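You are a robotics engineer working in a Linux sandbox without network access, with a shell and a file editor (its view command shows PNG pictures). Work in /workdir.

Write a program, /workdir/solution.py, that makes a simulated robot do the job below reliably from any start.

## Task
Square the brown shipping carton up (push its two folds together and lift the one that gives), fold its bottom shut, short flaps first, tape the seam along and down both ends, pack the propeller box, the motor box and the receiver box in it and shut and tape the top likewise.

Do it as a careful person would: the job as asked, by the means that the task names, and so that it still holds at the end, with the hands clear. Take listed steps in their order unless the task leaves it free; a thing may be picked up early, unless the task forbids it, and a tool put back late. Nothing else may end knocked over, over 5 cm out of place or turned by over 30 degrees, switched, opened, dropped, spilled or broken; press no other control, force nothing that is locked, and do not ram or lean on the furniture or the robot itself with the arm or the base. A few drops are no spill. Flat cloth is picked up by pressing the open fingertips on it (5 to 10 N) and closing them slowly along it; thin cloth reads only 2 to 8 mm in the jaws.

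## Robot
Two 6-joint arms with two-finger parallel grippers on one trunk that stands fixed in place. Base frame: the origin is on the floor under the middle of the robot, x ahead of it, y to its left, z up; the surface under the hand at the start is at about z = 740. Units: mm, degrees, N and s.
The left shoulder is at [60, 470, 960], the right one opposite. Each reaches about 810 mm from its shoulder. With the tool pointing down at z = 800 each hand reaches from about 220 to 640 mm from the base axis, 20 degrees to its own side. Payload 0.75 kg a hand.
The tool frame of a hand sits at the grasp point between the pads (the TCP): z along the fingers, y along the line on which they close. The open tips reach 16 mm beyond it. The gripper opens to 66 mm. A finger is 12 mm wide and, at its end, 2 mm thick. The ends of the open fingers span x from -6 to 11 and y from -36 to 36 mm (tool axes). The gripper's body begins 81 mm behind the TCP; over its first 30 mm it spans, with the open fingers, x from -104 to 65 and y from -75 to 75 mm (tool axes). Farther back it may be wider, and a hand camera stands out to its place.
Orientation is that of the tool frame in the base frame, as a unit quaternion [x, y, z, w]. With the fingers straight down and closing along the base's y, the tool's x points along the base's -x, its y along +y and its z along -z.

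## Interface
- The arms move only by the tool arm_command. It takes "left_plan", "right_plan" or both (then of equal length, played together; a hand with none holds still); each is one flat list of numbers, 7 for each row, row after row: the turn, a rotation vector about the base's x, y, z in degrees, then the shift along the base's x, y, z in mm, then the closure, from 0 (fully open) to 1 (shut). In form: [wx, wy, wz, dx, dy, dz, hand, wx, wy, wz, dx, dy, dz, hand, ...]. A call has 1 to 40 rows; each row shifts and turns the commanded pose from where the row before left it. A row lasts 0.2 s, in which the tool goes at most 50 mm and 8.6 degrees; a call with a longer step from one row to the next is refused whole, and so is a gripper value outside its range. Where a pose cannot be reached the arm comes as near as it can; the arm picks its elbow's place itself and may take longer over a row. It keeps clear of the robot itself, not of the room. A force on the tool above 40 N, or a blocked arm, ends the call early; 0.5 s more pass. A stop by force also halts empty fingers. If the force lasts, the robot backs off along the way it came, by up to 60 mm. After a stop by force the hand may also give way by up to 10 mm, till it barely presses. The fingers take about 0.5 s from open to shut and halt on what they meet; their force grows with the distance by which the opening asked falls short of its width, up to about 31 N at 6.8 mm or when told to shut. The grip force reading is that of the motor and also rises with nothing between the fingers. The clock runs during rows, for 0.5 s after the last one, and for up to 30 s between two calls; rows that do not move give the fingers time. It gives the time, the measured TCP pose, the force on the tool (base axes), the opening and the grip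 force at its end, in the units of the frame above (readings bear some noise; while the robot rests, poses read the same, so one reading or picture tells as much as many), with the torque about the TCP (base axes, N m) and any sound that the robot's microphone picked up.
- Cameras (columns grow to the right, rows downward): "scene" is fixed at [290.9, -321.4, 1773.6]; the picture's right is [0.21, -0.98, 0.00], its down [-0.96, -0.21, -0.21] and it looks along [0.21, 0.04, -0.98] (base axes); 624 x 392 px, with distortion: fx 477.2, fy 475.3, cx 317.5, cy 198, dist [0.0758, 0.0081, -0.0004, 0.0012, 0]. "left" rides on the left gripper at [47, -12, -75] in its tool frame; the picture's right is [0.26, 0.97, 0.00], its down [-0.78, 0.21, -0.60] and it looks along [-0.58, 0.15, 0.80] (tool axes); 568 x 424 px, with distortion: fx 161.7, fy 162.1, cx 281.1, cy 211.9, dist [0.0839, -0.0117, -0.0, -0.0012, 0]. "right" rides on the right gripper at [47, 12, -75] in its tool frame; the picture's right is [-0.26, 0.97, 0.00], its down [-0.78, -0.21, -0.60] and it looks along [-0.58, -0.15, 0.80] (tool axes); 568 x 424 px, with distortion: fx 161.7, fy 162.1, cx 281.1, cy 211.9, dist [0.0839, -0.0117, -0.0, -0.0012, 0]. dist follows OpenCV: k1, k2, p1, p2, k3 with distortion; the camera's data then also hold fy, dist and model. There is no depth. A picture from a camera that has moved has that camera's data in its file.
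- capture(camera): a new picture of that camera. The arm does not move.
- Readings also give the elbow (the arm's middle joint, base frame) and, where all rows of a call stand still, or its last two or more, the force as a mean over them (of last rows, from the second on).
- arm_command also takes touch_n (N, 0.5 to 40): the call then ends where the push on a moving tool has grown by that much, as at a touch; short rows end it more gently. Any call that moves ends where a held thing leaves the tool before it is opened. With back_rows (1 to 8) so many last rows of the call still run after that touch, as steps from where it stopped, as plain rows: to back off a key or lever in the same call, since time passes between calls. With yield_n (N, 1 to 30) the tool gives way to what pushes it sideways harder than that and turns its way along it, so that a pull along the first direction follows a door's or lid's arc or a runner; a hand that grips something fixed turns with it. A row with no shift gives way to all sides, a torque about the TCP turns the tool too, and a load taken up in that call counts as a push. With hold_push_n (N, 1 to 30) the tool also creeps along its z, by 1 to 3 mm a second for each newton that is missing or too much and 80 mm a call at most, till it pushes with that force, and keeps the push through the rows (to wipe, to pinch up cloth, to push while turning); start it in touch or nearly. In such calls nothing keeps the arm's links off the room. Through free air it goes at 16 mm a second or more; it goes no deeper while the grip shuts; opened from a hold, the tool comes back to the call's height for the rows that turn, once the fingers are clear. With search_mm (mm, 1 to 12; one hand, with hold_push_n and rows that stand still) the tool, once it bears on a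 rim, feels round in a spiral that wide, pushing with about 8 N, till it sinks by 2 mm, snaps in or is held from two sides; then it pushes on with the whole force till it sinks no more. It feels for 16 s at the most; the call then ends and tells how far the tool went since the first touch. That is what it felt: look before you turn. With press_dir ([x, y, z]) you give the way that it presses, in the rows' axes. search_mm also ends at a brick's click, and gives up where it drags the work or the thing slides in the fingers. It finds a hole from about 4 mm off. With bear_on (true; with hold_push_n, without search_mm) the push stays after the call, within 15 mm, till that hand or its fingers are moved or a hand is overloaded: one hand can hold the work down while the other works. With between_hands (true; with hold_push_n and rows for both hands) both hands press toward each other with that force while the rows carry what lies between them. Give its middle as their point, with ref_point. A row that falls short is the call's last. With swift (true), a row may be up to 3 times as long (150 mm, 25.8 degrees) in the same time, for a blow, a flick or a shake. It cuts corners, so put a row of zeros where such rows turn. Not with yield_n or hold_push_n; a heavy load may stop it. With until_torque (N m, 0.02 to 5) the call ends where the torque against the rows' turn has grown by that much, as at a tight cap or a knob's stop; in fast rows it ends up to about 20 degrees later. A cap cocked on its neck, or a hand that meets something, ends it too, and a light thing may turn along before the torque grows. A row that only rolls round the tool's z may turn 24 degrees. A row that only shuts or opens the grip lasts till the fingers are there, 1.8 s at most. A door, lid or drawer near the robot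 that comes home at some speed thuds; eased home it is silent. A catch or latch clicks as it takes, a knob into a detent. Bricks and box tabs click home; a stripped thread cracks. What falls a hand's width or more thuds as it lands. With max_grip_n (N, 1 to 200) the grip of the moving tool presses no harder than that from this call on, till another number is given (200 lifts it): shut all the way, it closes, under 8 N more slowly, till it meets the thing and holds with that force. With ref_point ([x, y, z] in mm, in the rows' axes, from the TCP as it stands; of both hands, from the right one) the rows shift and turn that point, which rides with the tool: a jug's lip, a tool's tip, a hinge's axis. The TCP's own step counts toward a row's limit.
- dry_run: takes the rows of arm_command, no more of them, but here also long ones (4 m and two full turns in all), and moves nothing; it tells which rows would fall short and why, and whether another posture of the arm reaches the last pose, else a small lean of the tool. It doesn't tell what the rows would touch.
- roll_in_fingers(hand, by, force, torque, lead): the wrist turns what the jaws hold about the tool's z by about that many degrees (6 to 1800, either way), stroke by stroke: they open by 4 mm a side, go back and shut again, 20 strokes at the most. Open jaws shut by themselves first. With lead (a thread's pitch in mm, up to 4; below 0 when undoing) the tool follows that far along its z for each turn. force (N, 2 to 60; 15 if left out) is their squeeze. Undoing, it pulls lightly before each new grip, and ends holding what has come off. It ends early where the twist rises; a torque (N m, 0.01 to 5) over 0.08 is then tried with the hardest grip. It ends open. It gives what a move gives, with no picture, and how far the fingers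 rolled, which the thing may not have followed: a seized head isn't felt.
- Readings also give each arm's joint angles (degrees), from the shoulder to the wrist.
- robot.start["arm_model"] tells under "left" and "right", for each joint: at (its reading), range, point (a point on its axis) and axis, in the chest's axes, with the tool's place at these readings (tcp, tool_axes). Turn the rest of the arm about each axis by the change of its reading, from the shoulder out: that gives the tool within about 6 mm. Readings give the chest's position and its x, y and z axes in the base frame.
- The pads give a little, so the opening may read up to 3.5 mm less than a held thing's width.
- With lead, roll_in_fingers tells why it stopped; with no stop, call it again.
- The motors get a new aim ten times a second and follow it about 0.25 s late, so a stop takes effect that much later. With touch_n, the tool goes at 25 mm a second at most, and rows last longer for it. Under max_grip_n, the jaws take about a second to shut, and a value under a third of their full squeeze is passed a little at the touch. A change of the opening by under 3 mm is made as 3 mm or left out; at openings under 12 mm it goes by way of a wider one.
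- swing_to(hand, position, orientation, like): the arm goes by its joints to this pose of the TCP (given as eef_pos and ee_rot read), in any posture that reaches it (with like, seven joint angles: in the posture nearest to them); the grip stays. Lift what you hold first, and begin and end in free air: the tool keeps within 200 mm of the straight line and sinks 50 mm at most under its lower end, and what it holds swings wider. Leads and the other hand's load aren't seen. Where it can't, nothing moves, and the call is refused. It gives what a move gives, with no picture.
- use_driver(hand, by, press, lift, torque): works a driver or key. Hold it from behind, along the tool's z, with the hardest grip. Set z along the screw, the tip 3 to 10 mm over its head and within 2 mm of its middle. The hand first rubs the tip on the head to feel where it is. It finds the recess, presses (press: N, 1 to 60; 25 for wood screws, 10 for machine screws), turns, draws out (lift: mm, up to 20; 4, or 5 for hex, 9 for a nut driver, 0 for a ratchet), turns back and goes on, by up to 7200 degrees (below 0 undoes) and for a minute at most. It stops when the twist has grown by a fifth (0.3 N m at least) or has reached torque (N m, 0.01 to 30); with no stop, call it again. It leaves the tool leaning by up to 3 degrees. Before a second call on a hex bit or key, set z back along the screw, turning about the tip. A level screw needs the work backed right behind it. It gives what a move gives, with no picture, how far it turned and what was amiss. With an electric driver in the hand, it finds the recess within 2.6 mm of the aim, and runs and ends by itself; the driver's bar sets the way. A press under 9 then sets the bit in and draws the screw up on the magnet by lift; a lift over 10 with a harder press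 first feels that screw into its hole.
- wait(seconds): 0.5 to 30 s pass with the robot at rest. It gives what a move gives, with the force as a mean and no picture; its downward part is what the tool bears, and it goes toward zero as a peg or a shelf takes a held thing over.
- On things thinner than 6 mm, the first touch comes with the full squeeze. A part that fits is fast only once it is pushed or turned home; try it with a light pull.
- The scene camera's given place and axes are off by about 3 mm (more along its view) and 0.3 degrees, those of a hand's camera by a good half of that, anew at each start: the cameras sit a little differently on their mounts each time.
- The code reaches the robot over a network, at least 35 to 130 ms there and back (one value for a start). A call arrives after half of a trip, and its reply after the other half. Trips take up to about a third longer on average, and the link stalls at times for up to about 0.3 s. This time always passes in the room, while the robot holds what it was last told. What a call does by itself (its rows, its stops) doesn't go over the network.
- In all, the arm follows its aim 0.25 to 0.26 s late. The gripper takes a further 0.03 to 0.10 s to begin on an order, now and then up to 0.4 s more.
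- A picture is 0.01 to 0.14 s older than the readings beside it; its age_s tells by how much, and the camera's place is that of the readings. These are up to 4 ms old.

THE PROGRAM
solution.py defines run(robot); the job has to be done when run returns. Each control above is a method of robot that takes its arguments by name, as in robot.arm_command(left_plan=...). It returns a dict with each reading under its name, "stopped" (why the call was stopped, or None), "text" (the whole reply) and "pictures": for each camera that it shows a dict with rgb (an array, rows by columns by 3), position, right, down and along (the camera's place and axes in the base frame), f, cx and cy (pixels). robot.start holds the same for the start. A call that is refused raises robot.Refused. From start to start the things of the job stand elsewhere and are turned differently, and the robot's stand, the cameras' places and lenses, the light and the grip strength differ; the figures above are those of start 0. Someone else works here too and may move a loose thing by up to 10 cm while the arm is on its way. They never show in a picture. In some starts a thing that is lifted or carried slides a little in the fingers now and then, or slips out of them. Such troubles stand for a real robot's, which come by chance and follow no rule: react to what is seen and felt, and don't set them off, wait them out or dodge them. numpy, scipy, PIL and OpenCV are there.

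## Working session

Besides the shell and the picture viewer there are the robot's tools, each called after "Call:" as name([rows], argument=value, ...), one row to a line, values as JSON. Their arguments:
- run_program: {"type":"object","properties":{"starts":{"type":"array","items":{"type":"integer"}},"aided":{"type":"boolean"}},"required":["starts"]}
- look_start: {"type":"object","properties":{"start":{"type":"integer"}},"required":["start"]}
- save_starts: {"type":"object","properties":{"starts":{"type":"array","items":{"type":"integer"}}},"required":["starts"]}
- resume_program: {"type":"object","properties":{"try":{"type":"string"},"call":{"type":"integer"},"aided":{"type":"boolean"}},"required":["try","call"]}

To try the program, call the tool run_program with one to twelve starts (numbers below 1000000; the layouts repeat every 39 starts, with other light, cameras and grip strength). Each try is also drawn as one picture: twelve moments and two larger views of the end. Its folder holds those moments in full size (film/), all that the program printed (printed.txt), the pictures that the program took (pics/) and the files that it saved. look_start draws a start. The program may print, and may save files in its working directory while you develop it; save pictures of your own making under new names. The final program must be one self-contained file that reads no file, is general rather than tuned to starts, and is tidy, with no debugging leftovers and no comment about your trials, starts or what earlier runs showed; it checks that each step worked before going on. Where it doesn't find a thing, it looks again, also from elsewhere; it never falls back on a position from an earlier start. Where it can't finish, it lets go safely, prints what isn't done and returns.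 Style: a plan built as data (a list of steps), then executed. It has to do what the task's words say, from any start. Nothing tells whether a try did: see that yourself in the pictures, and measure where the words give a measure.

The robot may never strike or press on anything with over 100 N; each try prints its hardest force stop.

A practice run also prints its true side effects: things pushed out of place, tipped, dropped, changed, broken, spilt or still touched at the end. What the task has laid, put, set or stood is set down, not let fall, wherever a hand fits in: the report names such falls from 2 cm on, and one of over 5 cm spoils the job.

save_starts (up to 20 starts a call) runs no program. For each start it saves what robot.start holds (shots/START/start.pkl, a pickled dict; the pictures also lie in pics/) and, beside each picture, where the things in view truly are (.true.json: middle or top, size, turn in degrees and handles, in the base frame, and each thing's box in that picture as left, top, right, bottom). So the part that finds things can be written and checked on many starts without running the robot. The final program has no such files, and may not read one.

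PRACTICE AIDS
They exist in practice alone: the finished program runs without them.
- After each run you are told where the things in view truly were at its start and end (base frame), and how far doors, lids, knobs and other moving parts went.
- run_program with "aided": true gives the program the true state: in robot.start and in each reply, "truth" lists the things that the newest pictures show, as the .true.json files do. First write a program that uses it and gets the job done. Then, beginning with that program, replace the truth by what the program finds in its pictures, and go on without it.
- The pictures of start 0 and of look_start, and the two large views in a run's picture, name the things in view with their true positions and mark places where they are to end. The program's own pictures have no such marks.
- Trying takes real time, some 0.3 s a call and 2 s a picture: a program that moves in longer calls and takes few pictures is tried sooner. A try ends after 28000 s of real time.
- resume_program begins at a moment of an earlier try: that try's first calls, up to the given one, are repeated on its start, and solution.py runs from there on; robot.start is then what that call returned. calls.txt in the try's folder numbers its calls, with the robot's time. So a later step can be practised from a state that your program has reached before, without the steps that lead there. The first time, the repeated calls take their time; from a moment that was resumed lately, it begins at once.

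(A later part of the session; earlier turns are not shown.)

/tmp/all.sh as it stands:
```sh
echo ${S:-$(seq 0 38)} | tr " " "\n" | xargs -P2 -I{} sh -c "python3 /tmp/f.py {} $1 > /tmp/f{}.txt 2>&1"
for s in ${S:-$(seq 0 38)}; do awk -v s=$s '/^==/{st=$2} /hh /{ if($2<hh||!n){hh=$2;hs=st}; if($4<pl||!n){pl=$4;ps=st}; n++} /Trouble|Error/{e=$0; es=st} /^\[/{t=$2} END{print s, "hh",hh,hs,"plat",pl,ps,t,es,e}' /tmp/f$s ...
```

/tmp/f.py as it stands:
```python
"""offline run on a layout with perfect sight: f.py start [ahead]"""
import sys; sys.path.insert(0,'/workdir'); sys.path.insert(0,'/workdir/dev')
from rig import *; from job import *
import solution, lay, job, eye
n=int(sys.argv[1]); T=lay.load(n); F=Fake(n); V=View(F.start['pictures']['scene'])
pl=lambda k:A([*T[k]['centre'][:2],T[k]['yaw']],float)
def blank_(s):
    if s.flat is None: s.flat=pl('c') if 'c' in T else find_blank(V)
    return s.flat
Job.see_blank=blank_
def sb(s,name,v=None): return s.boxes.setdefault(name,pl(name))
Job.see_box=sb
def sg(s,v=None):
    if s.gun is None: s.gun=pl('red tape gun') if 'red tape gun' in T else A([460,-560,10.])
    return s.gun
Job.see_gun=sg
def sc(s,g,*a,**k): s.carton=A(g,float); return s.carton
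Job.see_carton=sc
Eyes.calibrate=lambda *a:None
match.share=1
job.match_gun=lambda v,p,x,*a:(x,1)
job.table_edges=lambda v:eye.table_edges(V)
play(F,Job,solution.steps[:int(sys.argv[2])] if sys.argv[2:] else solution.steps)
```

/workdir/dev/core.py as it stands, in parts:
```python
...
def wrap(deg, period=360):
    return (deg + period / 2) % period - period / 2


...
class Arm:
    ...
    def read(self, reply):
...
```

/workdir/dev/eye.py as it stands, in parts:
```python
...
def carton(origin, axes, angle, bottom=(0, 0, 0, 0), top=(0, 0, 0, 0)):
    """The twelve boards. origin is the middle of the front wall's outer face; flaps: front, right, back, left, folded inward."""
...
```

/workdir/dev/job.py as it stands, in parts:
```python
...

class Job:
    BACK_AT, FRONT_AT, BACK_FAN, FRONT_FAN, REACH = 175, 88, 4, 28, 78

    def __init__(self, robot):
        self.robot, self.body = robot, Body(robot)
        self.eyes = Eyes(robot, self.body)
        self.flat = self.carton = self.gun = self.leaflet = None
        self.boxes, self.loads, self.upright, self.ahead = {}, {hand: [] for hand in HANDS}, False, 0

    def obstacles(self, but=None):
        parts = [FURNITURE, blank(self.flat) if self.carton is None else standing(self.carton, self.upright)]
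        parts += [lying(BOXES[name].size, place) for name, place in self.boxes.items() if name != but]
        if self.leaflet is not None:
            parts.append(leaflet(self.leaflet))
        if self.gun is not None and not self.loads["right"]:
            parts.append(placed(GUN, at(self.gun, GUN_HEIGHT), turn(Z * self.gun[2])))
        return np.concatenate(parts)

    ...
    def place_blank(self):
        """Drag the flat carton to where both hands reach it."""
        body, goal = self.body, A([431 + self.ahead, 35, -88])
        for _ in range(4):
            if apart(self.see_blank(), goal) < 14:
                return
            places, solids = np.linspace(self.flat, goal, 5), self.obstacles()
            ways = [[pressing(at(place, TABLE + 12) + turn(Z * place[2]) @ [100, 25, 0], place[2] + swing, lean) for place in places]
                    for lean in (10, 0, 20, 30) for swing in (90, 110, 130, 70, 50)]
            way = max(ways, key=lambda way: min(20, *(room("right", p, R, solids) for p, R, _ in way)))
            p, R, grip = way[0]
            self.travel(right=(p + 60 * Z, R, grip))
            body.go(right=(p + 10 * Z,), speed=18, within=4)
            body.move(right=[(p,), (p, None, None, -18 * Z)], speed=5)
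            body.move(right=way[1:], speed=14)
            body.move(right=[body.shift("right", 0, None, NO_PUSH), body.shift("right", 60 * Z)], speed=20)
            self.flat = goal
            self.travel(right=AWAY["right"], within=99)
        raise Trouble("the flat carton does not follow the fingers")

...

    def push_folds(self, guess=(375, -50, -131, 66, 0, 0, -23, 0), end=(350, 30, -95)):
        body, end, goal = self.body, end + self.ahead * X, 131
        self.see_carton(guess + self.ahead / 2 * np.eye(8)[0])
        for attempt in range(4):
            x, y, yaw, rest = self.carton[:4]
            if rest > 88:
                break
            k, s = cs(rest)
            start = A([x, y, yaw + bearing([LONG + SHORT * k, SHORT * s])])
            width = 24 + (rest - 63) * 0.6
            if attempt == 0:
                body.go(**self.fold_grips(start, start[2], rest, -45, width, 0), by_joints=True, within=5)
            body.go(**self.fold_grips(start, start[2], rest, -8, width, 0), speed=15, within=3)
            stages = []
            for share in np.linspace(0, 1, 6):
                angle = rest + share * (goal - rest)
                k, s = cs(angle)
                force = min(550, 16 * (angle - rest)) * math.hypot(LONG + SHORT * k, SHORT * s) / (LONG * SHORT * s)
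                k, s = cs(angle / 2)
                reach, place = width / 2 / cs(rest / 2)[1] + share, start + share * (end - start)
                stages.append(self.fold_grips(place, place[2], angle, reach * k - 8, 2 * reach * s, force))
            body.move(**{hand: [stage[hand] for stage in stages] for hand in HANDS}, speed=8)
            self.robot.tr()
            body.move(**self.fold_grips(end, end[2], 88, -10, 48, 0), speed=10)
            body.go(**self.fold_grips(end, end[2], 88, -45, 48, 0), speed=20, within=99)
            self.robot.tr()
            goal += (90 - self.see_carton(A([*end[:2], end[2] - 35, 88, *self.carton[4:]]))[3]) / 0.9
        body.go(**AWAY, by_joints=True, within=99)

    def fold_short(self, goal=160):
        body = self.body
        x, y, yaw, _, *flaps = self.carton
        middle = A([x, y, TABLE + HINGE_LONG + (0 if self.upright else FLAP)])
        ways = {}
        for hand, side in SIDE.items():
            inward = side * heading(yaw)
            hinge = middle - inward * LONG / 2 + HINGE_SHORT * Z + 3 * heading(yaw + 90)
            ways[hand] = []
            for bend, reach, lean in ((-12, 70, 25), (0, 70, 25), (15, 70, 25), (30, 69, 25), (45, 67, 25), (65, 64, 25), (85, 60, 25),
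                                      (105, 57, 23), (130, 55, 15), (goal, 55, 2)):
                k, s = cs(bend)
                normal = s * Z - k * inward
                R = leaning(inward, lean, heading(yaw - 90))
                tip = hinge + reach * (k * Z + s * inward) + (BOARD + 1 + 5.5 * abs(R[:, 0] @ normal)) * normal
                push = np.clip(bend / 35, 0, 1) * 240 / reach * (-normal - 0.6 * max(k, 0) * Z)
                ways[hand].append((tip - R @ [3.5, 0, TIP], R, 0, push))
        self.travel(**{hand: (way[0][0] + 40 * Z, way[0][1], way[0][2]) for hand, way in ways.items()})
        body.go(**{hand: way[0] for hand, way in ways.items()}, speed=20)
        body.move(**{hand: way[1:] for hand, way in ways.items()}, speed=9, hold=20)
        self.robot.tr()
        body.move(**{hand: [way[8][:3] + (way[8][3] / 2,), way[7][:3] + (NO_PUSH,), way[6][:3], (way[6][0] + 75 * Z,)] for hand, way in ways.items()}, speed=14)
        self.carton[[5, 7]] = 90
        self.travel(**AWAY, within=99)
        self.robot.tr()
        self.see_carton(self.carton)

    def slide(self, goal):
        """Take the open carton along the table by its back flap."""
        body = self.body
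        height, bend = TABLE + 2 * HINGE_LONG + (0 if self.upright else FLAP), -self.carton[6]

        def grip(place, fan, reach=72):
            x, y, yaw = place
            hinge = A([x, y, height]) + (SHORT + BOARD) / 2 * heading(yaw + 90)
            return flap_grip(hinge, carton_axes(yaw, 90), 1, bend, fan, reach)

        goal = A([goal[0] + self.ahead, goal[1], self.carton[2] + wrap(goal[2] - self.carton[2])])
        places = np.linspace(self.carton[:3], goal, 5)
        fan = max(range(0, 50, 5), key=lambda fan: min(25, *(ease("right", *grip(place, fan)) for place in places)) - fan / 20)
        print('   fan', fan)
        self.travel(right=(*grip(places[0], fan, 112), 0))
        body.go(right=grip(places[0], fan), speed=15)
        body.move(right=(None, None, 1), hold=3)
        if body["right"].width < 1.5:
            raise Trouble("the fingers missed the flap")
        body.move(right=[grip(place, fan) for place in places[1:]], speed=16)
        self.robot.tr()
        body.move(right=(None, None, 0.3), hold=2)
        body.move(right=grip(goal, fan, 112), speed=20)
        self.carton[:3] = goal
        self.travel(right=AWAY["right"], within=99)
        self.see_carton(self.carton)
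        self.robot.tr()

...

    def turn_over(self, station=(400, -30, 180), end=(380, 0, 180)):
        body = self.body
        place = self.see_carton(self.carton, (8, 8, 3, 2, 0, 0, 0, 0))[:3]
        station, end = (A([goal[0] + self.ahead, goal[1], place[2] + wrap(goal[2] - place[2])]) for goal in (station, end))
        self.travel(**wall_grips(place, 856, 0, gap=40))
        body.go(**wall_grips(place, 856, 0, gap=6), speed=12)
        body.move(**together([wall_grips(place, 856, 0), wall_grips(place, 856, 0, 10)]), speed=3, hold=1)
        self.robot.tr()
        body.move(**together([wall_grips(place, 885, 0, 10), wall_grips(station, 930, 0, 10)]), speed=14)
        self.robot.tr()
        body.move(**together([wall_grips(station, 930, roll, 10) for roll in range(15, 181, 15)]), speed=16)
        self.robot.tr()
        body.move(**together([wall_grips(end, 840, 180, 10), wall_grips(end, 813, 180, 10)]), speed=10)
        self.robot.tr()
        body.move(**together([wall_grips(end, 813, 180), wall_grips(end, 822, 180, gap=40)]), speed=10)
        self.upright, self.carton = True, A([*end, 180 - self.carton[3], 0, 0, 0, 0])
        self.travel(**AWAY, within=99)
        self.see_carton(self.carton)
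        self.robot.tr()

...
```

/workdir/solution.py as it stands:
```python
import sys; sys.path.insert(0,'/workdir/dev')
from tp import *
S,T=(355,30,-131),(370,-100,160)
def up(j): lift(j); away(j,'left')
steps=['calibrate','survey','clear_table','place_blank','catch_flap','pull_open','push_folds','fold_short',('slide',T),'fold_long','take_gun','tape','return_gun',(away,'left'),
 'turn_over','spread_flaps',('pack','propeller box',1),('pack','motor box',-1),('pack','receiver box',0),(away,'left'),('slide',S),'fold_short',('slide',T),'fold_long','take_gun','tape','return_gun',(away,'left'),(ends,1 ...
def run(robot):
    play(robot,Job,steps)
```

```bash
cd /workdir; python3 - <<'E'
s=open('dev/job.py').read()
def sub(a,b):
    global s
    assert s.count(a)==1,(a,s.count(a)); s=s.replace(a,b)
sub('''class Job:
''','''# Where both hands reach the carton for each kind of work, and how that place moves with each mm the table stands farther off.
STATIONS = {"flat": ((431, 35, -88), (1, 0)), "short flaps": ((352, 30, -131), (0.5, 0.6)), "seam": ((370, -100, 160), (0.8, 0)),
            "turning": ((400, -30, 180), (0.3, 0)), "packing": ((380, 0, 180), (0.6, 0))}


class Job:
''')
sub('''    def obstacles(self''','''    def station(self, name):
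        place, drift = STATIONS[name]
        place = place + self.ahead * A([*drift, 0])
        if self.carton is not None:
            place[2] = self.carton[2] + wrap(place[2] - self.carton[2])
        return place

    def obstacles(self''')
sub('A([431 + self.ahead, 35, -88])','self.station("flat")')
sub('''    def push_folds(self, guess=(375, -50, -131, 66, 0, 0, -23, 0), end=(350, 30, -95)):
        body, end, goal = self.body, end + self.ahead * X, 131
''','''    def push_folds(self, guess=(375, -50, -131, 66, 0, 0, -23, 0)):
        body, end, goal = self.body, self.station("short flaps") + 36 * Z, 131
''')
sub('''    def slide(self, goal):''','''    def slide(self, station):''')
sub('''        goal = A([goal[0] + self.ahead, goal[1], self.carton[2] + wrap(goal[2] - self.carton[2])])
''','''        goal = self.station(station)
''')
sub('''turn_over(self, station=(400, -30, 180), end=(380, 0, 180))''','turn_over(self)')
sub('''(A([goal[0] + self.ahead, goal[1], place[2] + wrap(goal[2] - place[2])]) for goal in (station, end))''','self.station("turning"), self.station("packing")')
sub('(way[0][0] + 40 * Z, way[0][1], way[0][2])','(way[0][0] + 32 * Z, way[0][1], way[0][2])')
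open('dev/job.py','w').write(s)
E
sed -i 's/^S,T=.*/S,T="short flaps","seam"/' solution.py;  S="0 17 3 31" bash /tmp/all.sh
```

```text
0 hh 7 pull_open plat 25 tape 732s]  
17 hh 6 pull_open plat 25 tape 701s]  
3 hh 6 pull_open plat 25 tape 721s]  
31 hh 11 pull_open plat 22 catch_flap 709s]  
```

Call:
run_program(starts=[31,0,9,23], aided=true)

```text
start 31: the program ran to its end; ended at 105 s after 61 calls; force stops 0; side effects: none; picture: runs/069_start31/film.png
truly, at the start (base frame, mm): brown shipping carton middle [416.0, -46.0, 742.0], turned -87.0 degrees; propeller box middle [431.0, 207.0, 757.0], turned -108.0 degrees; brown shipping carton inside top [371.0, -48.0, 828.0], turned -87.0 degrees; motor box middle [327.0, 258.0, 760.0], turned 94.0 degrees; receiver box middle [642.0, 177.0, 755.0], turned 137.0 degrees; brown shipping carton left bottom flap middle [324.0, -15.0, 749.0], turned to 0.0 degrees (shut 90.0, open 0.0); brown shipping carton front bottom flap middle [322.0, -50.0, 742.0], turned to 0.0 degrees (shut 90.0, open 0.0); brown shipping carton left wall middle [414.0, -11.0, 749.0], turned to 2.0 degrees (shut 90.0, open 0.0); brown shipping carton back bottom flap middle [330.0, -220.0, 752.0], turned to 0.0 degrees (shut 90.0, open 0.0); brown shipping carton left top flap middle [504.0, -6.0, 749.0], turned to 0.0 degrees (shut 90.0, open 0.0); brown shipping carton back wall middle [424.0, -215.0, 752.0], turned to 178.0 degrees (shut 90.0, open 0.0); brown shipping carton front top flap middle [510.0, -41.0, 742.0], turned to 0.0 degrees (shut 90.0, open 0.0); brown shipping carton back top flap middle [518.0, -211.0, 752.0], turned to 0.0 degrees (shut 90.0, open 0.0)
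truly, at the end (base frame, mm): brown shipping carton middle [416.0, -46.0, 742.0], turned -87.0 degrees; propeller box middle [511.0, 223.0, 757.0], turned -106.0 degrees; brown shipping carton inside top [371.0, -48.0, 828.0], turned -87.0 degrees; motor box middle [306.0, 290.0, 760.0], turned 180.0 degrees; receiver box middle [642.0, 177.0, 755.0], turned 137.0 degrees; red tape gun middle [443.0, -466.0, 769.0], turned 22.0 degrees; brown shipping carton right bottom flap middle [336.0, -255.0, 745.0], turned to -0.0 degrees (shut 90.0, open 0.0); brown shipping carton back bottom flap middle [330.0, -220.0, 752.0], turned to 0.0 degrees (shut 90.0, open 0.0); brown shipping carton back wall middle [424.0, -215.0, 752.0], turned to 178.0 degrees (shut 90.0, open 0.0)
truly, parts that move: brown shipping carton left bottom flap turns from 90 (shut) to 0 (open) degrees: 0 at the start, 0 to 0 on the way, 0 at the end; brown shipping carton front bottom flap turns from 90 (shut) to 0 (open) degrees: 0 at the start, 0 to 0 on the way, 0 at the end; brown shipping carton left wall turns from 90 (shut) to 0 (open) degrees: 2 at the start, 2 to 2 on the way, 2 at the end; brown shipping carton back bottom flap turns from 90 (shut) to 0 (open) degrees: 0 at the start, 0 to 0 on the way, 0 at the end; brown shipping carton left top flap turns from 90 (shut) to 0 (open) degrees: 0 at the start, 0 to 0 on the way, 0 at the end; brown shipping carton back wall turns from 90 (shut) to 0 (open) degrees: 178 at the start, 178 to 178 on the way, 178 at the end; brown shipping carton front top flap turns from 90 (shut) to 0 (open) degrees: 0 at the start, 0 to 0 on the way, 0 at the end; brown shipping carton back top flap turns from 90 (shut) to 0 (open) degrees: 0 at the start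, 0 to 0 on the way, 0 at the end

start 0: the program ran to its end; ended at 109 s after 76 calls; force stops 0; side effects: none; picture: runs/069_start0/film.png
truly, at the start (base frame, mm): brown shipping carton middle [500.0, -244.0, 742.0], turned -83.0 degrees; propeller box middle [535.0, 101.0, 757.0], turned -159.0 degrees; brown shipping carton inside top [455.0, -250.0, 828.0], turned -83.0 degrees; motor box middle [435.0, -39.0, 760.0], turned 26.0 degrees; receiver box middle [573.0, -38.0, 755.0], turned 43.0 degrees; brown shipping carton front bottom flap middle [407.0, -256.0, 742.0], turned to 0.0 degrees (shut 90.0, open 0.0); brown shipping carton left bottom flap middle [406.0, -221.0, 749.0], turned to 0.0 degrees (shut 90.0, open 0.0); brown shipping carton back bottom flap middle [428.0, -425.0, 752.0], turned to 0.0 degrees (shut 90.0, open 0.0); brown shipping carton left wall middle [495.0, -210.0, 749.0], turned to 2.0 degrees (shut 90.0, open 0.0); brown shipping carton back wall middle [521.0, -413.0, 752.0], turned to 178.0 degrees (shut 90.0, open 0.0); brown shipping carton left top flap middle [584.0, -198.0, 749.0], turned to 0.0 degrees (shut 90.0, open 0.0); brown shipping carton front top flap middle [593.0, -232.0, 742.0], turned to 0.0 degrees (shut 90.0, open 0.0); brown shipping carton back top flap middle [614.0, -401.0, 752.0], turned to 0.0 degrees (shut 90.0, open 0.0)
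truly, at the end (base frame, mm): brown shipping carton middle [500.0, -244.0, 742.0], turned -83.0 degrees; propeller box middle [370.0, 265.0, 757.0], turned -178.0 degrees; brown shipping carton inside top [455.0, -250.0, 828.0], turned -83.0 degrees; motor box middle [505.0, 266.0, 760.0], turned 1.0 degrees; receiver box middle [554.0, -18.0, 767.0], turned 43.0 degrees; brown shipping carton back bottom flap middle [428.0, -425.0, 752.0], turned to 0.0 degrees (shut 90.0, open 0.0); brown shipping carton front bottom flap middle [407.0, -256.0, 742.0], turned to 0.0 degrees (shut 90.0, open 0.0); brown shipping carton left bottom flap middle [406.0, -221.0, 749.0], turned to 0.0 degrees (shut 90.0, open 0.0); brown shipping carton back wall middle [521.0, -413.0, 752.0], turned to 178.0 degrees (shut 90.0, open 0.0)
truly, parts that move: brown shipping carton front bottom flap turns from 90 (shut) to 0 (open) degrees: 0 at the start, 0 to 0 on the way, 0 at the end; brown shipping carton left bottom flap turns from 90 (shut) to 0 (open) degrees: 0 at the start, 0 to 0 on the way, 0 at the end; brown shipping carton back bottom flap turns from 90 (shut) to 0 (open) degrees: 0 at the start, 0 to 0 on the way, 0 at the end; brown shipping carton left wall turns from 90 (shut) to 0 (open) degrees: 2 at the start, 2 to 2 on the way, 2 at the end; brown shipping carton back wall turns from 90 (shut) to 0 (open) degrees: 178 at the start, 178 to 178 on the way, 178 at the end; brown shipping carton left top flap turns from 90 (shut) to 0 (open) degrees: 0 at the start, 0 to 0 on the way, 0 at the end; brown shipping carton front top flap turns from 90 (shut) to 0 (open) degrees: 0 at the start, 0 to 0 on the way, 0 at the end; brown shipping carton back top flap turns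 from 90 (shut) to 0 (open) degrees: 0 at the start, 0 to 0 on the way, 0 at the end

start 9: the program ran to its end; ended at 787 s after 469 calls; force stops 6, the hardest at 51 N; side effects: none; picture: runs/069_start9/film.png
truly, at the start (base frame, mm): brown shipping carton middle [385.0, -105.0, 742.0], turned -90.0 degrees; propeller box middle [475.0, 112.0, 757.0], turned -89.0 degrees; brown shipping carton inside top [340.0, -105.0, 828.0], turned -90.0 degrees; motor box middle [356.0, 182.0, 760.0], turned 141.0 degrees; receiver box middle [572.0, 143.0, 755.0], turned 165.0 degrees; brown shipping carton back wall middle [385.0, -275.0, 752.0], turned to 178.0 degrees (shut 90.0, open 0.0); brown shipping carton back bottom flap middle [291.0, -275.0, 752.0], turned to 0.0 degrees (shut 90.0, open 0.0); brown shipping carton back top flap middle [479.0, -275.0, 752.0], turned to 0.0 degrees (shut 90.0, open 0.0); brown shipping carton front bottom flap middle [291.0, -105.0, 742.0], turned to 0.0 degrees (shut 90.0, open 0.0); brown shipping carton left wall middle [385.0, -70.0, 749.0], turned to 2.0 degrees (shut 90.0, open 0.0); brown shipping carton left bottom flap middle [295.0, -70.0, 749.0], turned to 0.0 degrees (shut 90.0, open 0.0); brown shipping carton front top flap middle [479.0, -105.0, 742.0], turned to 0.0 degrees (shut 90.0, open 0.0); brown shipping carton left top flap middle [475.0, -70.0, 749.0], turned to 0.0 degrees (shut 90.0, open 0.0); red tape gun middle [404.0, -546.0, 769.0], turned 10.0 degrees; leaflet middle [764.0, -190.0, 873.0], turned -90.0 degrees
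truly, at the end (base frame, mm): brown shipping carton middle [306.0, -44.0, 793.0], turned 4.0 degrees; propeller box middle [235.0, -137.0, 765.0], turned -86.0 degrees; brown shipping carton inside top [312.0, -131.0, 748.0], turned 4.0 degrees; motor box middle [386.0, -125.0, 767.0], turned -91.0 degrees; receiver box middle [314.0, -131.0, 759.0], turned 94.0 degrees; brown shipping carton back top flap middle [319.0, -218.0, 886.0], turned to -1.2 degrees (shut 90.0, open 0.0); brown shipping carton left top flap middle [185.0, -139.0, 882.0], turned to -7.9 degrees (shut 90.0, open 0.0); brown shipping carton back wall middle [319.0, -217.0, 793.0], turned to 90.6 degrees (shut 90.0, open 0.0); red tape gun middle [413.0, -541.0, 769.0], turned 11.0 degrees; brown shipping carton left wall middle [191.0, -139.0, 793.0], turned to 89.4 degrees (shut 90.0, open 0.0); brown shipping carton right top flap middle [393.0, -126.0, 851.0], turned to 74.6 degrees (shut 90.0, open 0.0); brown shipping carton back bottom flap middle [316.0, -174.0, 742.0], turned to 89.9 degrees (shut 90.0, open 0.0); brown shipping carton left bottom flap middle [234.0, -136.0, 746.0], turned to 89.7 degrees (shut 90.0, open 0.0); brown shipping carton front top flap middle [306.0, -42.0, 886.0], turned to -3.1 degrees (shut 90.0, open 0.0)
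truly, parts that move: brown shipping carton back wall turns from 90 (shut) to 0 (open) degrees: 178 at the start, 46.9 to 178 on the way, 90.6 at the end; brown shipping carton back bottom flap turns from 90 (shut) to 0 (open) degrees: 0 at the start, -61.8 to 90.4 on the way, 89.9 at the end; brown shipping carton back top flap turns from 90 (shut) to 0 (open) degrees: 0 at the start, -64.2 to 10.8 on the way, -1.2 at the end; brown shipping carton front bottom flap turns from 90 (shut) to 0 (open) degrees: 0 at the start, -6.5 to 90.4 on the way, 89.9 at the end; brown shipping carton left wall turns from 90 (shut) to 0 (open) degrees: 2 at the start, 2 to 133.1 on the way, 89.4 at the end; brown shipping carton left bottom flap turns from 90 (shut) to 0 (open) degrees: 0 at the start, -0.9 to 158.8 on the way, 89.7 at the end; brown shipping carton front top flap turns from 90 (shut) to 0 (open) degrees: 0 at the start, -65.1 to 1.6 on the way, -3.1 at the end; brown shipping carton left top flap turns from 90 (shut) to 0 (open) degrees: 0 at the start, -38.3 to 131.1 on the way, -7.9 at the end

start 23: the program ran to its end; ended at 760 s after 466 calls; force stops 6, the hardest at 46 N; side effects: none; picture: runs/069_start23/film.png
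truly, at the start (base frame, mm): brown shipping carton middle [435.0, -155.0, 742.0], turned -90.0 degrees; propeller box middle [389.0, 32.0, 757.0], turned -167.0 degrees; brown shipping carton inside top [390.0, -155.0, 828.0], turned -90.0 degrees; motor box middle [342.0, 157.0, 760.0], turned 57.0 degrees; receiver box middle [540.0, 30.0, 755.0], turned -108.0 degrees; brown shipping carton front bottom flap middle [341.0, -155.0, 742.0], turned to 0.0 degrees (shut 90.0, open 0.0); brown shipping carton left bottom flap middle [345.0, -120.0, 749.0], turned to 0.0 degrees (shut 90.0, open 0.0); brown shipping carton left wall middle [435.0, -120.0, 749.0], turned to 2.0 degrees (shut 90.0, open 0.0); brown shipping carton back bottom flap middle [341.0, -325.0, 752.0], turned to 0.0 degrees (shut 90.0, open 0.0); brown shipping carton back wall middle [435.0, -325.0, 752.0], turned to 178.0 degrees (shut 90.0, open 0.0); brown shipping carton front top flap middle [529.0, -155.0, 742.0], turned to 0.0 degrees (shut 90.0, open 0.0); brown shipping carton left top flap middle [525.0, -120.0, 749.0], turned to 0.0 degrees (shut 90.0, open 0.0); brown shipping carton back top flap middle [529.0, -325.0, 752.0], turned to 0.0 degrees (shut 90.0, open 0.0); red tape gun middle [454.0, -596.0, 769.0], turned 10.0 degrees
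truly, at the end (base frame, mm): brown shipping carton middle [314.0, -60.0, 792.0], turned 1.0 degrees; brown shipping carton inside top [314.0, -147.0, 748.0], turned 1.0 degrees; motor box middle [358.0, -138.0, 767.0], turned -89.0 degrees; receiver box middle [306.0, -143.0, 759.0], turned -89.0 degrees; brown shipping carton front top flap middle [314.0, -58.0, 886.0], turned to -2.5 degrees (shut 90.0, open 0.0); brown shipping carton left top flap middle [235.0, -147.0, 848.0], turned to 78.3 degrees (shut 90.0, open 0.0); brown shipping carton left wall middle [193.0, -148.0, 793.0], turned to 89.6 degrees (shut 90.0, open 0.0); brown shipping carton front bottom flap middle [314.0, -103.0, 742.0], turned to 89.9 degrees (shut 90.0, open 0.0); brown shipping carton right top flap middle [395.0, -146.0, 851.0], turned to 74.5 degrees (shut 90.0, open 0.0); brown shipping carton back top flap middle [316.0, -236.0, 886.0], turned to -3.8 degrees (shut 90.0, open 0.0); brown shipping carton back bottom flap middle [316.0, -191.0, 742.0], turned to 89.9 degrees (shut 90.0, open 0.0); brown shipping carton back wall middle [316.0, -234.0, 793.0], turned to 90.4 degrees (shut 90.0, open 0.0); brown shipping carton right bottom flap middle [394.0, -146.0, 746.0], turned to 89.7 degrees (shut 90.0, open 0.0); brown shipping carton right wall middle [437.0, -146.0, 793.0], turned to 89.6 degrees (shut 90.0, open 0.0); red tape gun middle [467.0, -592.0, 769.0], turned 11.0 degrees
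truly, parts that move: brown shipping carton front bottom flap turns from 90 (shut) to 0 (open) degrees: 0 at the start, -6 to 90.4 on the way, 89.9 at the end; brown shipping carton left bottom flap turns from 90 (shut) to 0 (open) degrees: 0 at the start, -1.3 to 159 on the way, 89.7 at the end; brown shipping carton left wall turns from 90 (shut) to 0 (open) degrees: 2 at the start, 2 to 132.3 on the way, 89.6 at the end; brown shipping carton back bottom flap turns from 90 (shut) to 0 (open) degrees: 0 at the start, -60.6 to 90.4 on the way, 89.9 at the end; brown shipping carton back wall turns from 90 (shut) to 0 (open) degrees: 178 at the start, 47.7 to 178 on the way, 90.4 at the end; brown shipping carton front top flap turns from 90 (shut) to 0 (open) degrees: 0 at the start, -63.9 to 4.4 on the way, -2.5 at the end; brown shipping carton left top flap turns from 90 (shut) to 0 (open) degrees: 0 at the start, -1 to 131.1 on the way, 78.3 at the end; brown shipping carton back top flap turns from 90 (shut) to 0 (open) degrees: 0 at the start, -63.2 to 10.8 on the way, -3.8 at the end
```

```bash
cd /workdir; for d in runs/069*; do echo $d; grep -c . $d/log.txt; grep "^==" $d/log.txt | tail -1; tail -4 $d/log.txt | cut -c1-200; done
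```

```text
runs/069_start0
104
== clear_table
  File "/workdir/dev/core.py", line 159, in solve
    raise Trouble(f"the {self.hand} hand cannot reach {p.round()}")
core.Trouble: the left hand cannot reach [ 330.   20. 1000.]

runs/069_start23
600
== ends 1 -1
  File "/workdir/dev/core.py", line 258, in go
    raise Trouble("a hand met something on its way")
core.Trouble: a hand met something on its way

runs/069_start31
95
== clear_table
  File "/workdir/dev/job.py", line 309, in pick
    raise Trouble(f"the left hand finds no grip on the {name}")
core.Trouble: the left hand finds no grip on the propeller box

runs/069_start9
596
== ends 1 -1
    truth [306.0, -44.0, 793.0] 4.0 90 BBF=90 fBF=90 LBF=90 RBF=90 fTF=-3 RTF=75 BW=91 LW=89 RW=89
   route right 1
[469 787s]  R p[239 -436 1053] e[-1 4 3] r[2 -2 1] F[4 1 3] w53
   saved 469
```

```bash
cd /workdir; sed -n '/== survey/,$p' runs/069_start31/log.txt | cut -c1-150 | tail -62; sed -n '/== clear/,$p' runs/069_start0/log.txt | cut -c1-150 | tail -42
```

```text
[25 40s]  L p[333 249 841] e[3 1 -1] r[0 0 0] F[-5 5 2] w66
   box motor box [328.3 258.   94.6] 0.97 [[327.0, 258.0, 760.0], 94.0]
[27 42s]  L p[327 249 801] e[-2 1 -1] r[0 0 0] F[1 0 4] w66
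[28 42s]  L p[329 248 801] e[0 0 -1] r[0 0 0] F[-5 4 0] w66
[29 43s]  L p[329 248 772] e[0 0 0] r[0 0 0] F[2 0 3] w66
[30 45s]  L p[329 248 772] e[0 0 0] r[0 0 0] F[-6 4 0] w46
[31 46s]  L p[330 248 841] e[1 0 -1] r[0 0 0] F[0 -2 -7] w46
   route left 1
[32 49s]  L p[319 291 839] e[2 1 0] r[0 0 0] F[7 -5 -4] w46
[33 51s]  L p[316 291 787] e[-1 1 1] r[0 0 0] F[1 -1 3] w46
[34 52s]  L p[316 289 772] e[-1 -1 0] r[0 0 0] F[0 -1 5] w46
[35 54s]  L p[317 290 772] e[0 0 0] r[0 0 0] F[2 -2 1] w66
[36 56s]  L p[317 288 843] e[0 -2 -1] r[0 0 0] F[0 0 -6] w66
   route left 1
[37 60s]  L p[430 199 836] e[0 0 -1] r[0 -1 0] F[-7 4 0] w66
   box propeller box [511.5 225.3  74. ] 1.0 [[511.0, 223.0, 757.0], -106.0]
   route left 1
[39 61s]  L p[510 218 836] e[1 2 -1] r[0 0 0] F[-9 5 1] w66
   box propeller box [ 487.1 -483.2  166.8] 0.15 [[511.0, 223.0, 757.0], -106.0]
   route left 1
[41 66s]  L p[239 441 1053] e[-1 1 3] r[0 0 0] F[4 -2 2] w66
   box propeller box [512.8 224.   73.4] 1.0 [[511.0, 223.0, 757.0], -106.0]
   route left 1
[43 70s]  L p[507 213 834] e[-3 -1 -3] r[0 0 0] F[-9 5 2] w66
   box propeller box [ 457.7 -468.2   63.3] 0.04 [[511.0, 223.0, 757.0], -106.0]
   route left 1
[45 74s]  L p[240 440 1054] e[0 0 4] r[0 -1 0] F[3 -1 3] w66
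   box propeller box [512.8 224.1  73.4] 1.0 [[511.0, 223.0, 757.0], -106.0]
   route left 1
[47 79s]  L p[507 213 832] e[-3 -2 -5] r[0 0 0] F[-9 4 3] w66
[48 80s]  L p[509 214 837] e[-1 -1 0] r[0 0 0] F[4 -3 -3] w66
   box propeller box [ 450.1 -442.    67. ] 0.19 [[511.0, 223.0, 757.0], -106.0]
   route left 1
[50 85s]  L p[238 439 1053] e[-2 -1 3] r[0 0 0] F[4 -3 2] w66
   box propeller box [512.8 224.1  73.4] 1.0 [[511.0, 223.0, 757.0], -106.0]
   route left 1
[52 89s]  L p[510 217 833] e[0 2 -4] r[0 0 0] F[-9 4 3] w66
   box propeller box [ 488.8 -483.2  167.3] 0.15 [[511.0, 223.0, 757.0], -106.0]
   route left 1
[54 94s]  L p[239 442 1053] e[-1 2 3] r[0 0 0] F[4 -1 4] w66
   box propeller box [512.8 224.1  73.4] 1.0 [[511.0, 223.0, 757.0], -106.0]
   route left 1
[56 98s]  L p[508 212 830] e[-2 -3 -7] r[0 0 0] F[-8 5 2] w66
[57 99s]  L p[508 216 832] e[-2 1 -5] r[0 1 0] F[1 0 -6] w66
[58 100s]  L p[509 217 834] e[-1 2 -3] r[0 0 0] F[13 -6 -3] w66
   box propeller box [ 486.1 -491.5  176.3] 0.07 [[511.0, 223.0, 757.0], -106.0]
   route left 1
[60 105s]  L p[239 441 1056] e[-1 1 6] r[0 -1 0] F[4 -1 3] w66
   box propeller box [512.8 224.1  73.4] 1.0 [[511.0, 223.0, 757.0], -106.0]
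Traceback (most recent call last):
  File "/workdir/dev/rig.py", line 90, in play
    try: getattr(job,st[0])(*st[1:]) if isinstance(st[0],str) else st[0](job,*st[1:])
         ~~~~~~~~~~~~~~~~~~^^^^^^^^^
  File "/workdir/dev/job.py", line 347, in clear_table
    self.park(name)
    ~~~~~~~~~^^^^^^
  File "/workdir/dev/job.py", line 327, in park
    lean = self.pick(name, (10, 0, 20, 30))
  File "/workdir/dev/job.py", line 309, in pick
    raise Trouble(f"the left hand finds no grip on the {name}")
core.Trouble: the left hand finds no grip on the propeller box

[51 70s]  L p[394 15 773] e[0 0 1] r[0 0 0] F[-2 4 4] w47
[52 71s]  L p[391 17 835] e[-2 1 -7] r[1 1 0] F[-1 0 -6] w47
   route left 1
[53 73s]  L p[517 261 835] e[0 1 -4] r[0 1 0] F[13 -6 -4] w47
[54 75s]  L p[519 260 789] e[2 0 3] r[0 0 0] F[1 -1 2] w47
[55 76s]  L p[519 259 774] e[2 -1 2] r[0 0 0] F[2 -1 4] w47
[56 78s]  L p[519 260 773] e[2 0 1] r[0 0 0] F[-1 1 3] w66
[57 79s]  L p[517 259 843] e[0 -1 -1] r[0 0 0] F[1 0 -6] w66
   route left 1
[58 81s]  L p[560 -38 847] e[-4 -3 -1] r[0 0 0] F[-12 13 2] w66
[59 82s]  L p[565 -34 848] e[2 1 0] r[0 0 0] F[-11 11 2] w66
   box receiver box [575.4 -47.4  42.2] 0.92 [[573.0, -38.0, 755.0], 43.0]
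[61 84s]  L p[567 -37 797] e[0 2 0] r[0 0 0] F[-1 2 3] w20
[62 85s]  L p[567 -38 790] e[0 0 2] r[0 0 0] F[6 -8 12] w20
[63 89s]  L p[445 73 768] e[-4 6 -18] r[1 1 0] F[13 -13 -5] w20
[64 91s]  L p[447 67 840] e[-2 0 -6] r[0 0 0] F[0 0 -6] w66
   box receiver box [578.4 -50.8  42.2] 0.79 [[577.0, -42.0, 755.0], 43.0]
   route left 1
[66 93s]  L p[570 -43 852] e[0 0 4] r[0 0 0] F[-4 5 3] w66
   box receiver box [578.8 -51.   42.6] 0.87 [[577.0, -42.0, 755.0], 43.0]
[68 95s]  L p[570 -41 796] e[0 1 -2] r[0 0 0] F[-12 12 4] w20
[69 96s]  L p[571 -41 790] e[1 1 2] r[0 0 0] F[-2 2 13] w20
[70 100s]  L p[443 73 768] e[-6 6 -18] r[1 1 0] F[13 -14 -6] w20
[71 102s]  L p[448 67 840] e[-1 0 -6] r[0 0 0] F[0 0 -6] w66
   box receiver box [575.8 -33.6  69.4] 0.39 [[554.0, -18.0, 767.0], 43.0]
   route left 1
[73 106s]  L p[240 441 1059] e[0 1 9] r[0 -2 0] F[4 -2 3] w66
   box receiver box [553.8 -22.8  57.7] 0.24 [[554.0, -18.0, 767.0], 43.0]
   route left 1
[75 109s]  L p[289 189 995] e[-1 -1 -5] r[0 0 0] F[-9 6 -3] w66
   box receiver box None 0 [[554.0, -18.0, 767.0], 43.0]
^^^^^^^^^^^^^^^^^^^^^^^^^^^^^^^^^^^^^^^^^^^^^^^^^^^
  File "/workdir/dev/job.py", line 215, in views
    self.travel(**{hand: AWAY[hand] if place is None else lookout(*place)}, within=99)
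    ~~~~~~~~~~~^^^^^^^^^^^^^^^^^^^^^^^^^^^^^^^^^^^^^^^^^^^^^^^^^^^^^^^^^^^^^^^^^^^^^^^
  File "/workdir/dev/job.py", line 208, in travel
    way = route(hand, body[hand].aim, body[hand].solve(p, R, None), self.loads[hand], solids); print('   route', hand, len(way))
                                      ~~~~~~~~~~~~~~~~^^^^^^^^^^^^
  File "/workdir/dev/core.py", line 159, in solve
    raise Trouble(f"the {self.hand} hand cannot reach {p.round()}")
core.Trouble: the left hand cannot reach [ 330.   20. 1000.]
```

```bash
cd /workdir; awk '/^== turn_over/{f=1} f' runs/069_start9/log.txt | grep -v "route\|  ro " | cut -c1-165 | awk '/^== take_gun/{exit} {print}' | grep -v "^\[.*s\]  L p.*w\(66\|4.\|5.\)$"
```

```text
== turn_over
   carton [ 369.  -104.6 -199.2   88.    90.    90.    90.    90. ] 0.87
[260 417s]  R p[316 -244 856] e[-5 -3 0] r[-2 2 0] F[2 0 2] w66
    truth [401.0, -25.0, 877.0] 161.0 90 BBF=90 fBF=90 LBF=94 RBF=95 BW=92 LW=88 RW=88
    truth [403.0, 52.0, 946.0] -180.0 90 BBF=90 fBF=90 LBF=94 RBF=95 BW=92 LW=88 RW=88
    truth [401.0, 53.0, 902.0] 0.0 87 BBF=90 fBF=90 LBF=92 RBF=91 BW=92 LW=88 RW=88
    truth [381.0, 83.0, 792.0] 0.0 89 BBF=90 fBF=90 LBF=91 RBF=91 BW=92 LW=88 RW=88
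[272 450s]  R p[237 -438 1052] e[-3 2 2] r[0 2 2] F[5 1 3] w66
   carton [ 382.4    1.3 -180.4   91.5    1.5    4.4    0.3    0.9] 0.91
    truth [379.0, 84.0, 792.0] 0.0 90 
   saved 274
== spread_flaps
[276 458s]  R p[375 -62 959] e[-7 -1 -9] r[-1 2 1] F[-6 -7 -1] w66
[277 460s]  R p[382 -62 963] e[0 -1 -5] r[-1 1 0] F[2 3 -4] w66
    truth [376.0, 87.0, 792.0] 0.0 90 BBF=90 fBF=90 LBF=90 RBF=91 BTF=-64 fTF=-65 BW=92 LW=88 RW=88
[284 476s]  R p[243 -442 1057] e[3 -2 7] r[0 -2 0] F[5 1 2] w66
   carton [ 379.7    2.5 -180.2   91.9  -29.7    6.5  -31.3    0.9] 0.88
    truth [376.0, 87.0, 792.0] 0.0 90 BTF=-31 fTF=-32
   saved 286
== pack propeller box 1
   box propeller box [414.5 292.4   0.8] 0.84 [[414.0, 291.0, 757.0], 1.0]
    truth [376.0, 87.0, 792.0] 0.0 90 BBF=90 fBF=90 LBF=90 RBF=91 BTF=-31 fTF=-32 BW=92 LW=88 RW=88
    {'name': 'propeller box', 'centre': [313.0, 2.0, 765.0], 'size': [140.0, 45.0, 35.0], 'yaw': -89.0, 'tilt': 0, 'foot_top_z': [747.0, 782.0]}
   saved 300
== pack motor box -1
   box motor box [281.  289.2   0. ] 0.98 [[282.0, 288.0, 760.0], -180.0]
    truth [376.0, 87.0, 792.0] 0.0 90 BBF=90 fBF=90 LBF=90 RBF=90 BTF=-31 fTF=-32 BW=92 LW=88 RW=88
    {'name': 'motor box', 'centre': [441.0, 1.0, 767.0], 'size': [90.0, 48.0, 40.0], 'yaw': -95.0, 'tilt': 0, 'foot_top_z': [747.0, 787.0]}
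   saved 314
== pack receiver box 0
   box receiver box [548.9 290.5   0.9] 1.0 [[548.0, 289.0, 755.0], -179.0]
    truth [377.0, 87.0, 792.0] 0.0 90 BBF=90 fBF=90 LBF=90 RBF=90 BTF=-31 fTF=-32 BW=92 LW=88 RW=88
    {'name': 'receiver box', 'centre': [377.0, 1.0, 759.0], 'size': [100.0, 55.0, 30.0], 'yaw': 90.0, 'tilt': 0, 'foot_top_z': [744.0, 774.0]}
   saved 326
== away left
   saved 327
== slide short flaps
   fan 10
[328 557s]  R p[373 -142 932] e[-7 0 -5] r[-1 1 -1] F[-6 -5 1] w66
[329 558s]  R p[381 -124 902] e[1 -2 -1] r[0 0 -1] F[-4 -4 3] w66
[330 559s]  R p[380 -122 902] e[0 -1 0] r[0 0 0] F[-4 -5 2] w66
[331 560s]  R p[379 -121 902] e[0 0 0] r[0 0 0] F[-4 -3 1] w3
[332 564s]  R p[446 -50 902] e[0 1 -1] r[1 1 -1] F[-12 -9 2] w3
    truth [290.0, 90.0, 792.0] 47.0 90 BBF=90 fBF=90 LBF=90 RBF=90 BTF=-33 fTF=-32 BW=92 LW=88 RW=88
[334 565s]  R p[444 -49 899] e[-2 3 -3] r[1 1 1] F[-7 -6 1] w46
[335 566s]  R p[461 -64 932] e[0 2 -5] r[1 1 0] F[-11 -8 -2] w46
[336 570s]  R p[243 -436 1053] e[3 4 3] r[1 0 1] F[4 1 4] w46
   carton [ 354.8   34.5 -133.3   92.1  -30.9    6.5  -32.2    0.5] 0.96
    truth [290.0, 90.0, 792.0] 47.0 90 fTF=-32
   saved 338
== fold_short
[340 577s]  R p[249 -78 949] e[-7 -3 -3] r[0 0 1] F[-2 -7 -1] w66
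    truth [291.0, 92.0, 792.0] 46.0 90 BBF=90 fBF=90 LBF=90 RBF=90 BTF=-31 fTF=-32 LTF=131 RTF=127 BW=92 LW=88 RW=88
[347 599s]  R p[244 -439 1056] e[4 1 6] r[0 -1 0] F[5 0 3] w66
    truth [292.0, 91.0, 792.0] 45.0 90 fTF=-32 RTF=75
   carton [ 354.9   35.  -134.6   92.   -30.4   90.   -32.4   90. ] 0.95
   saved 349
== slide seam
   fan 5
[350 603s]  R p[452 -67 928] e[-7 1 -8] r[-1 1 0] F[-13 -9 -1] w66
[351 605s]  R p[462 -68 933] e[2 0 -2] r[0 0 0] F[-5 -3 0] w66
[352 606s]  R p[443 -54 894] e[-1 -1 -8] r[0 1 0] F[16 12 -2] w66
[353 607s]  R p[444 -53 901] e[0 1 -1] r[0 0 0] F[6 4 -5] w66
[354 609s]  R p[444 -53 902] e[0 0 0] r[0 0 0] F[16 13 1] w3
[355 612s]  R p[327 -220 908] e[0 -2 6] r[0 -1 0] F[7 5 -5] w3
    truth [394.0, -25.0, 792.0] -19.0 89 BBF=90 fBF=90 LBF=90 RBF=90 BTF=-33 fTF=-32 LTF=78 RTF=75 BW=92 LW=88 RW=88
[357 614s]  R p[327 -221 909] e[0 -3 8] r[0 -1 0] F[3 5 -4] w46
[358 615s]  R p[320 -241 941] e[0 -3 5] r[0 -1 0] F[1 1 -6] w46
[359 617s]  R p[240 -443 1060] e[0 -3 10] r[0 -2 0] F[0 1 -4] w46
   carton [ 369.4 -105.  -199.6   92.1  -28.2   90.   -31.4   90. ] 0.89
    truth [394.0, -26.0, 792.0] -20.0 90 BBF=90 BTF=-30 LTF=78 RTF=75 BW=92
   saved 361
== fold_long
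[363 627s]  R p[258 -276 866] e[-10 -2 0] r[-1 2 0] F[0 0 3] w66
[364 628s]  R p[269 -273 871] e[1 1 5] r[1 1 -1] F[-4 -1 3] w66
[366 630s]  R p[278 -250 869] e[1 1 3] r[0 1 -1] F[-2 -1 -1] w66
[367 631s]  R p[277 -250 869] e[0 0 2] r[0 1 -1] F[2 2 -2] w66
[369 634s]  L p[367 21 842] e[19 11 1] r[0 0 2] F[3 12 0] w66 R p[304 -185 893] e[1 -8 4] r[0 2 -2] F[-12 -24 18] w65
    truth [405.0, -7.0, 792.0] -17.0 90 BBF=90 fBF=90 LBF=90 RBF=90 BTF=11 fTF=-27 LTF=78 RTF=76 BW=90 LW=90 RW=90
[371 636s] stopped in row 3 (right hand): the force on the tool passed  L p[379 29 842] e[0 0 0] r[0 0 0] F[-2 5 0] w66 R p[312 -177 894] e[0 0 0] r[0 0 0] F[5 3 2] 
    truth [412.0, 4.0, 792.0] -16.0 90 BBF=90 fBF=90 LBF=90 RBF=90 BTF=9 fTF=-27 LTF=78 RTF=75 BW=90 LW=90 RW=90
[373 637s] stopped in row 3 (right hand): the force on the tool passed  L p[384 42 840] e[0 0 0] r[0 0 0] F[-8 9 2] w66 R p[319 -169 896] e[0 0 0] r[0 0 0] F[5 4 1] 
[374 639s] stopped in row 6 (right hand): the force on the tool passed  L p[381 49 856] e[0 0 0] r[0 0 0] F[0 3 0] w66 R p[323 -162 896] e[0 0 0] r[0 0 0] F[2 2 1] w
    truth [418.0, 23.0, 792.0] -14.0 90 BBF=90 fBF=90 LBF=90 RBF=90 BTF=9 fTF=-21 LTF=78 RTF=75 BW=90 LW=90 RW=90
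[376 640s] stopped in row 6 (right hand): the force on the tool passed  L p[388 48 858] e[0 0 0] r[0 0 0] F[5 -3 0] w66 R p[324 -162 897] e[0 0 0] r[0 0 0] F[1 1 4] 
    truth [421.0, 22.0, 792.0] -14.0 90 BBF=90 fBF=90 LBF=90 RBF=90 BTF=9 fTF=-21 LTF=78 RTF=75 BW=90 LW=90 RW=90
[378 642s] stopped in row 7 (right hand): the force on the tool passed  L p[397 45 859] e[0 0 0] r[0 0 0] F[3 -3 0] w66 R p[328 -163 897] e[0 0 0] r[0 0 0] F[0 -2 3]
    truth [426.0, 19.0, 792.0] -15.0 90 BBF=90 fBF=90 LBF=90 RBF=90 BTF=10 fTF=-21 LTF=78 RTF=75 BW=90 LW=90 RW=90
[381 645s]  R p[307 -199 968] e[-7 1 -9] r[0 3 1] F[1 1 -4] w66
[382 648s]  R p[236 -432 1050] e[-4 8 0] r[2 3 2] F[3 1 2] w66
   carton [ 368.  -106.3 -200.1   92.2   90.    90.    90.    90. ] 0.21
    truth [363.0, -33.0, 792.0] -7.0 90 BBF=90 fBF=90 LBF=90 RBF=90 fTF=-24 LTF=77 RTF=74 BW=90 LW=90 RW=90
   saved 385
```

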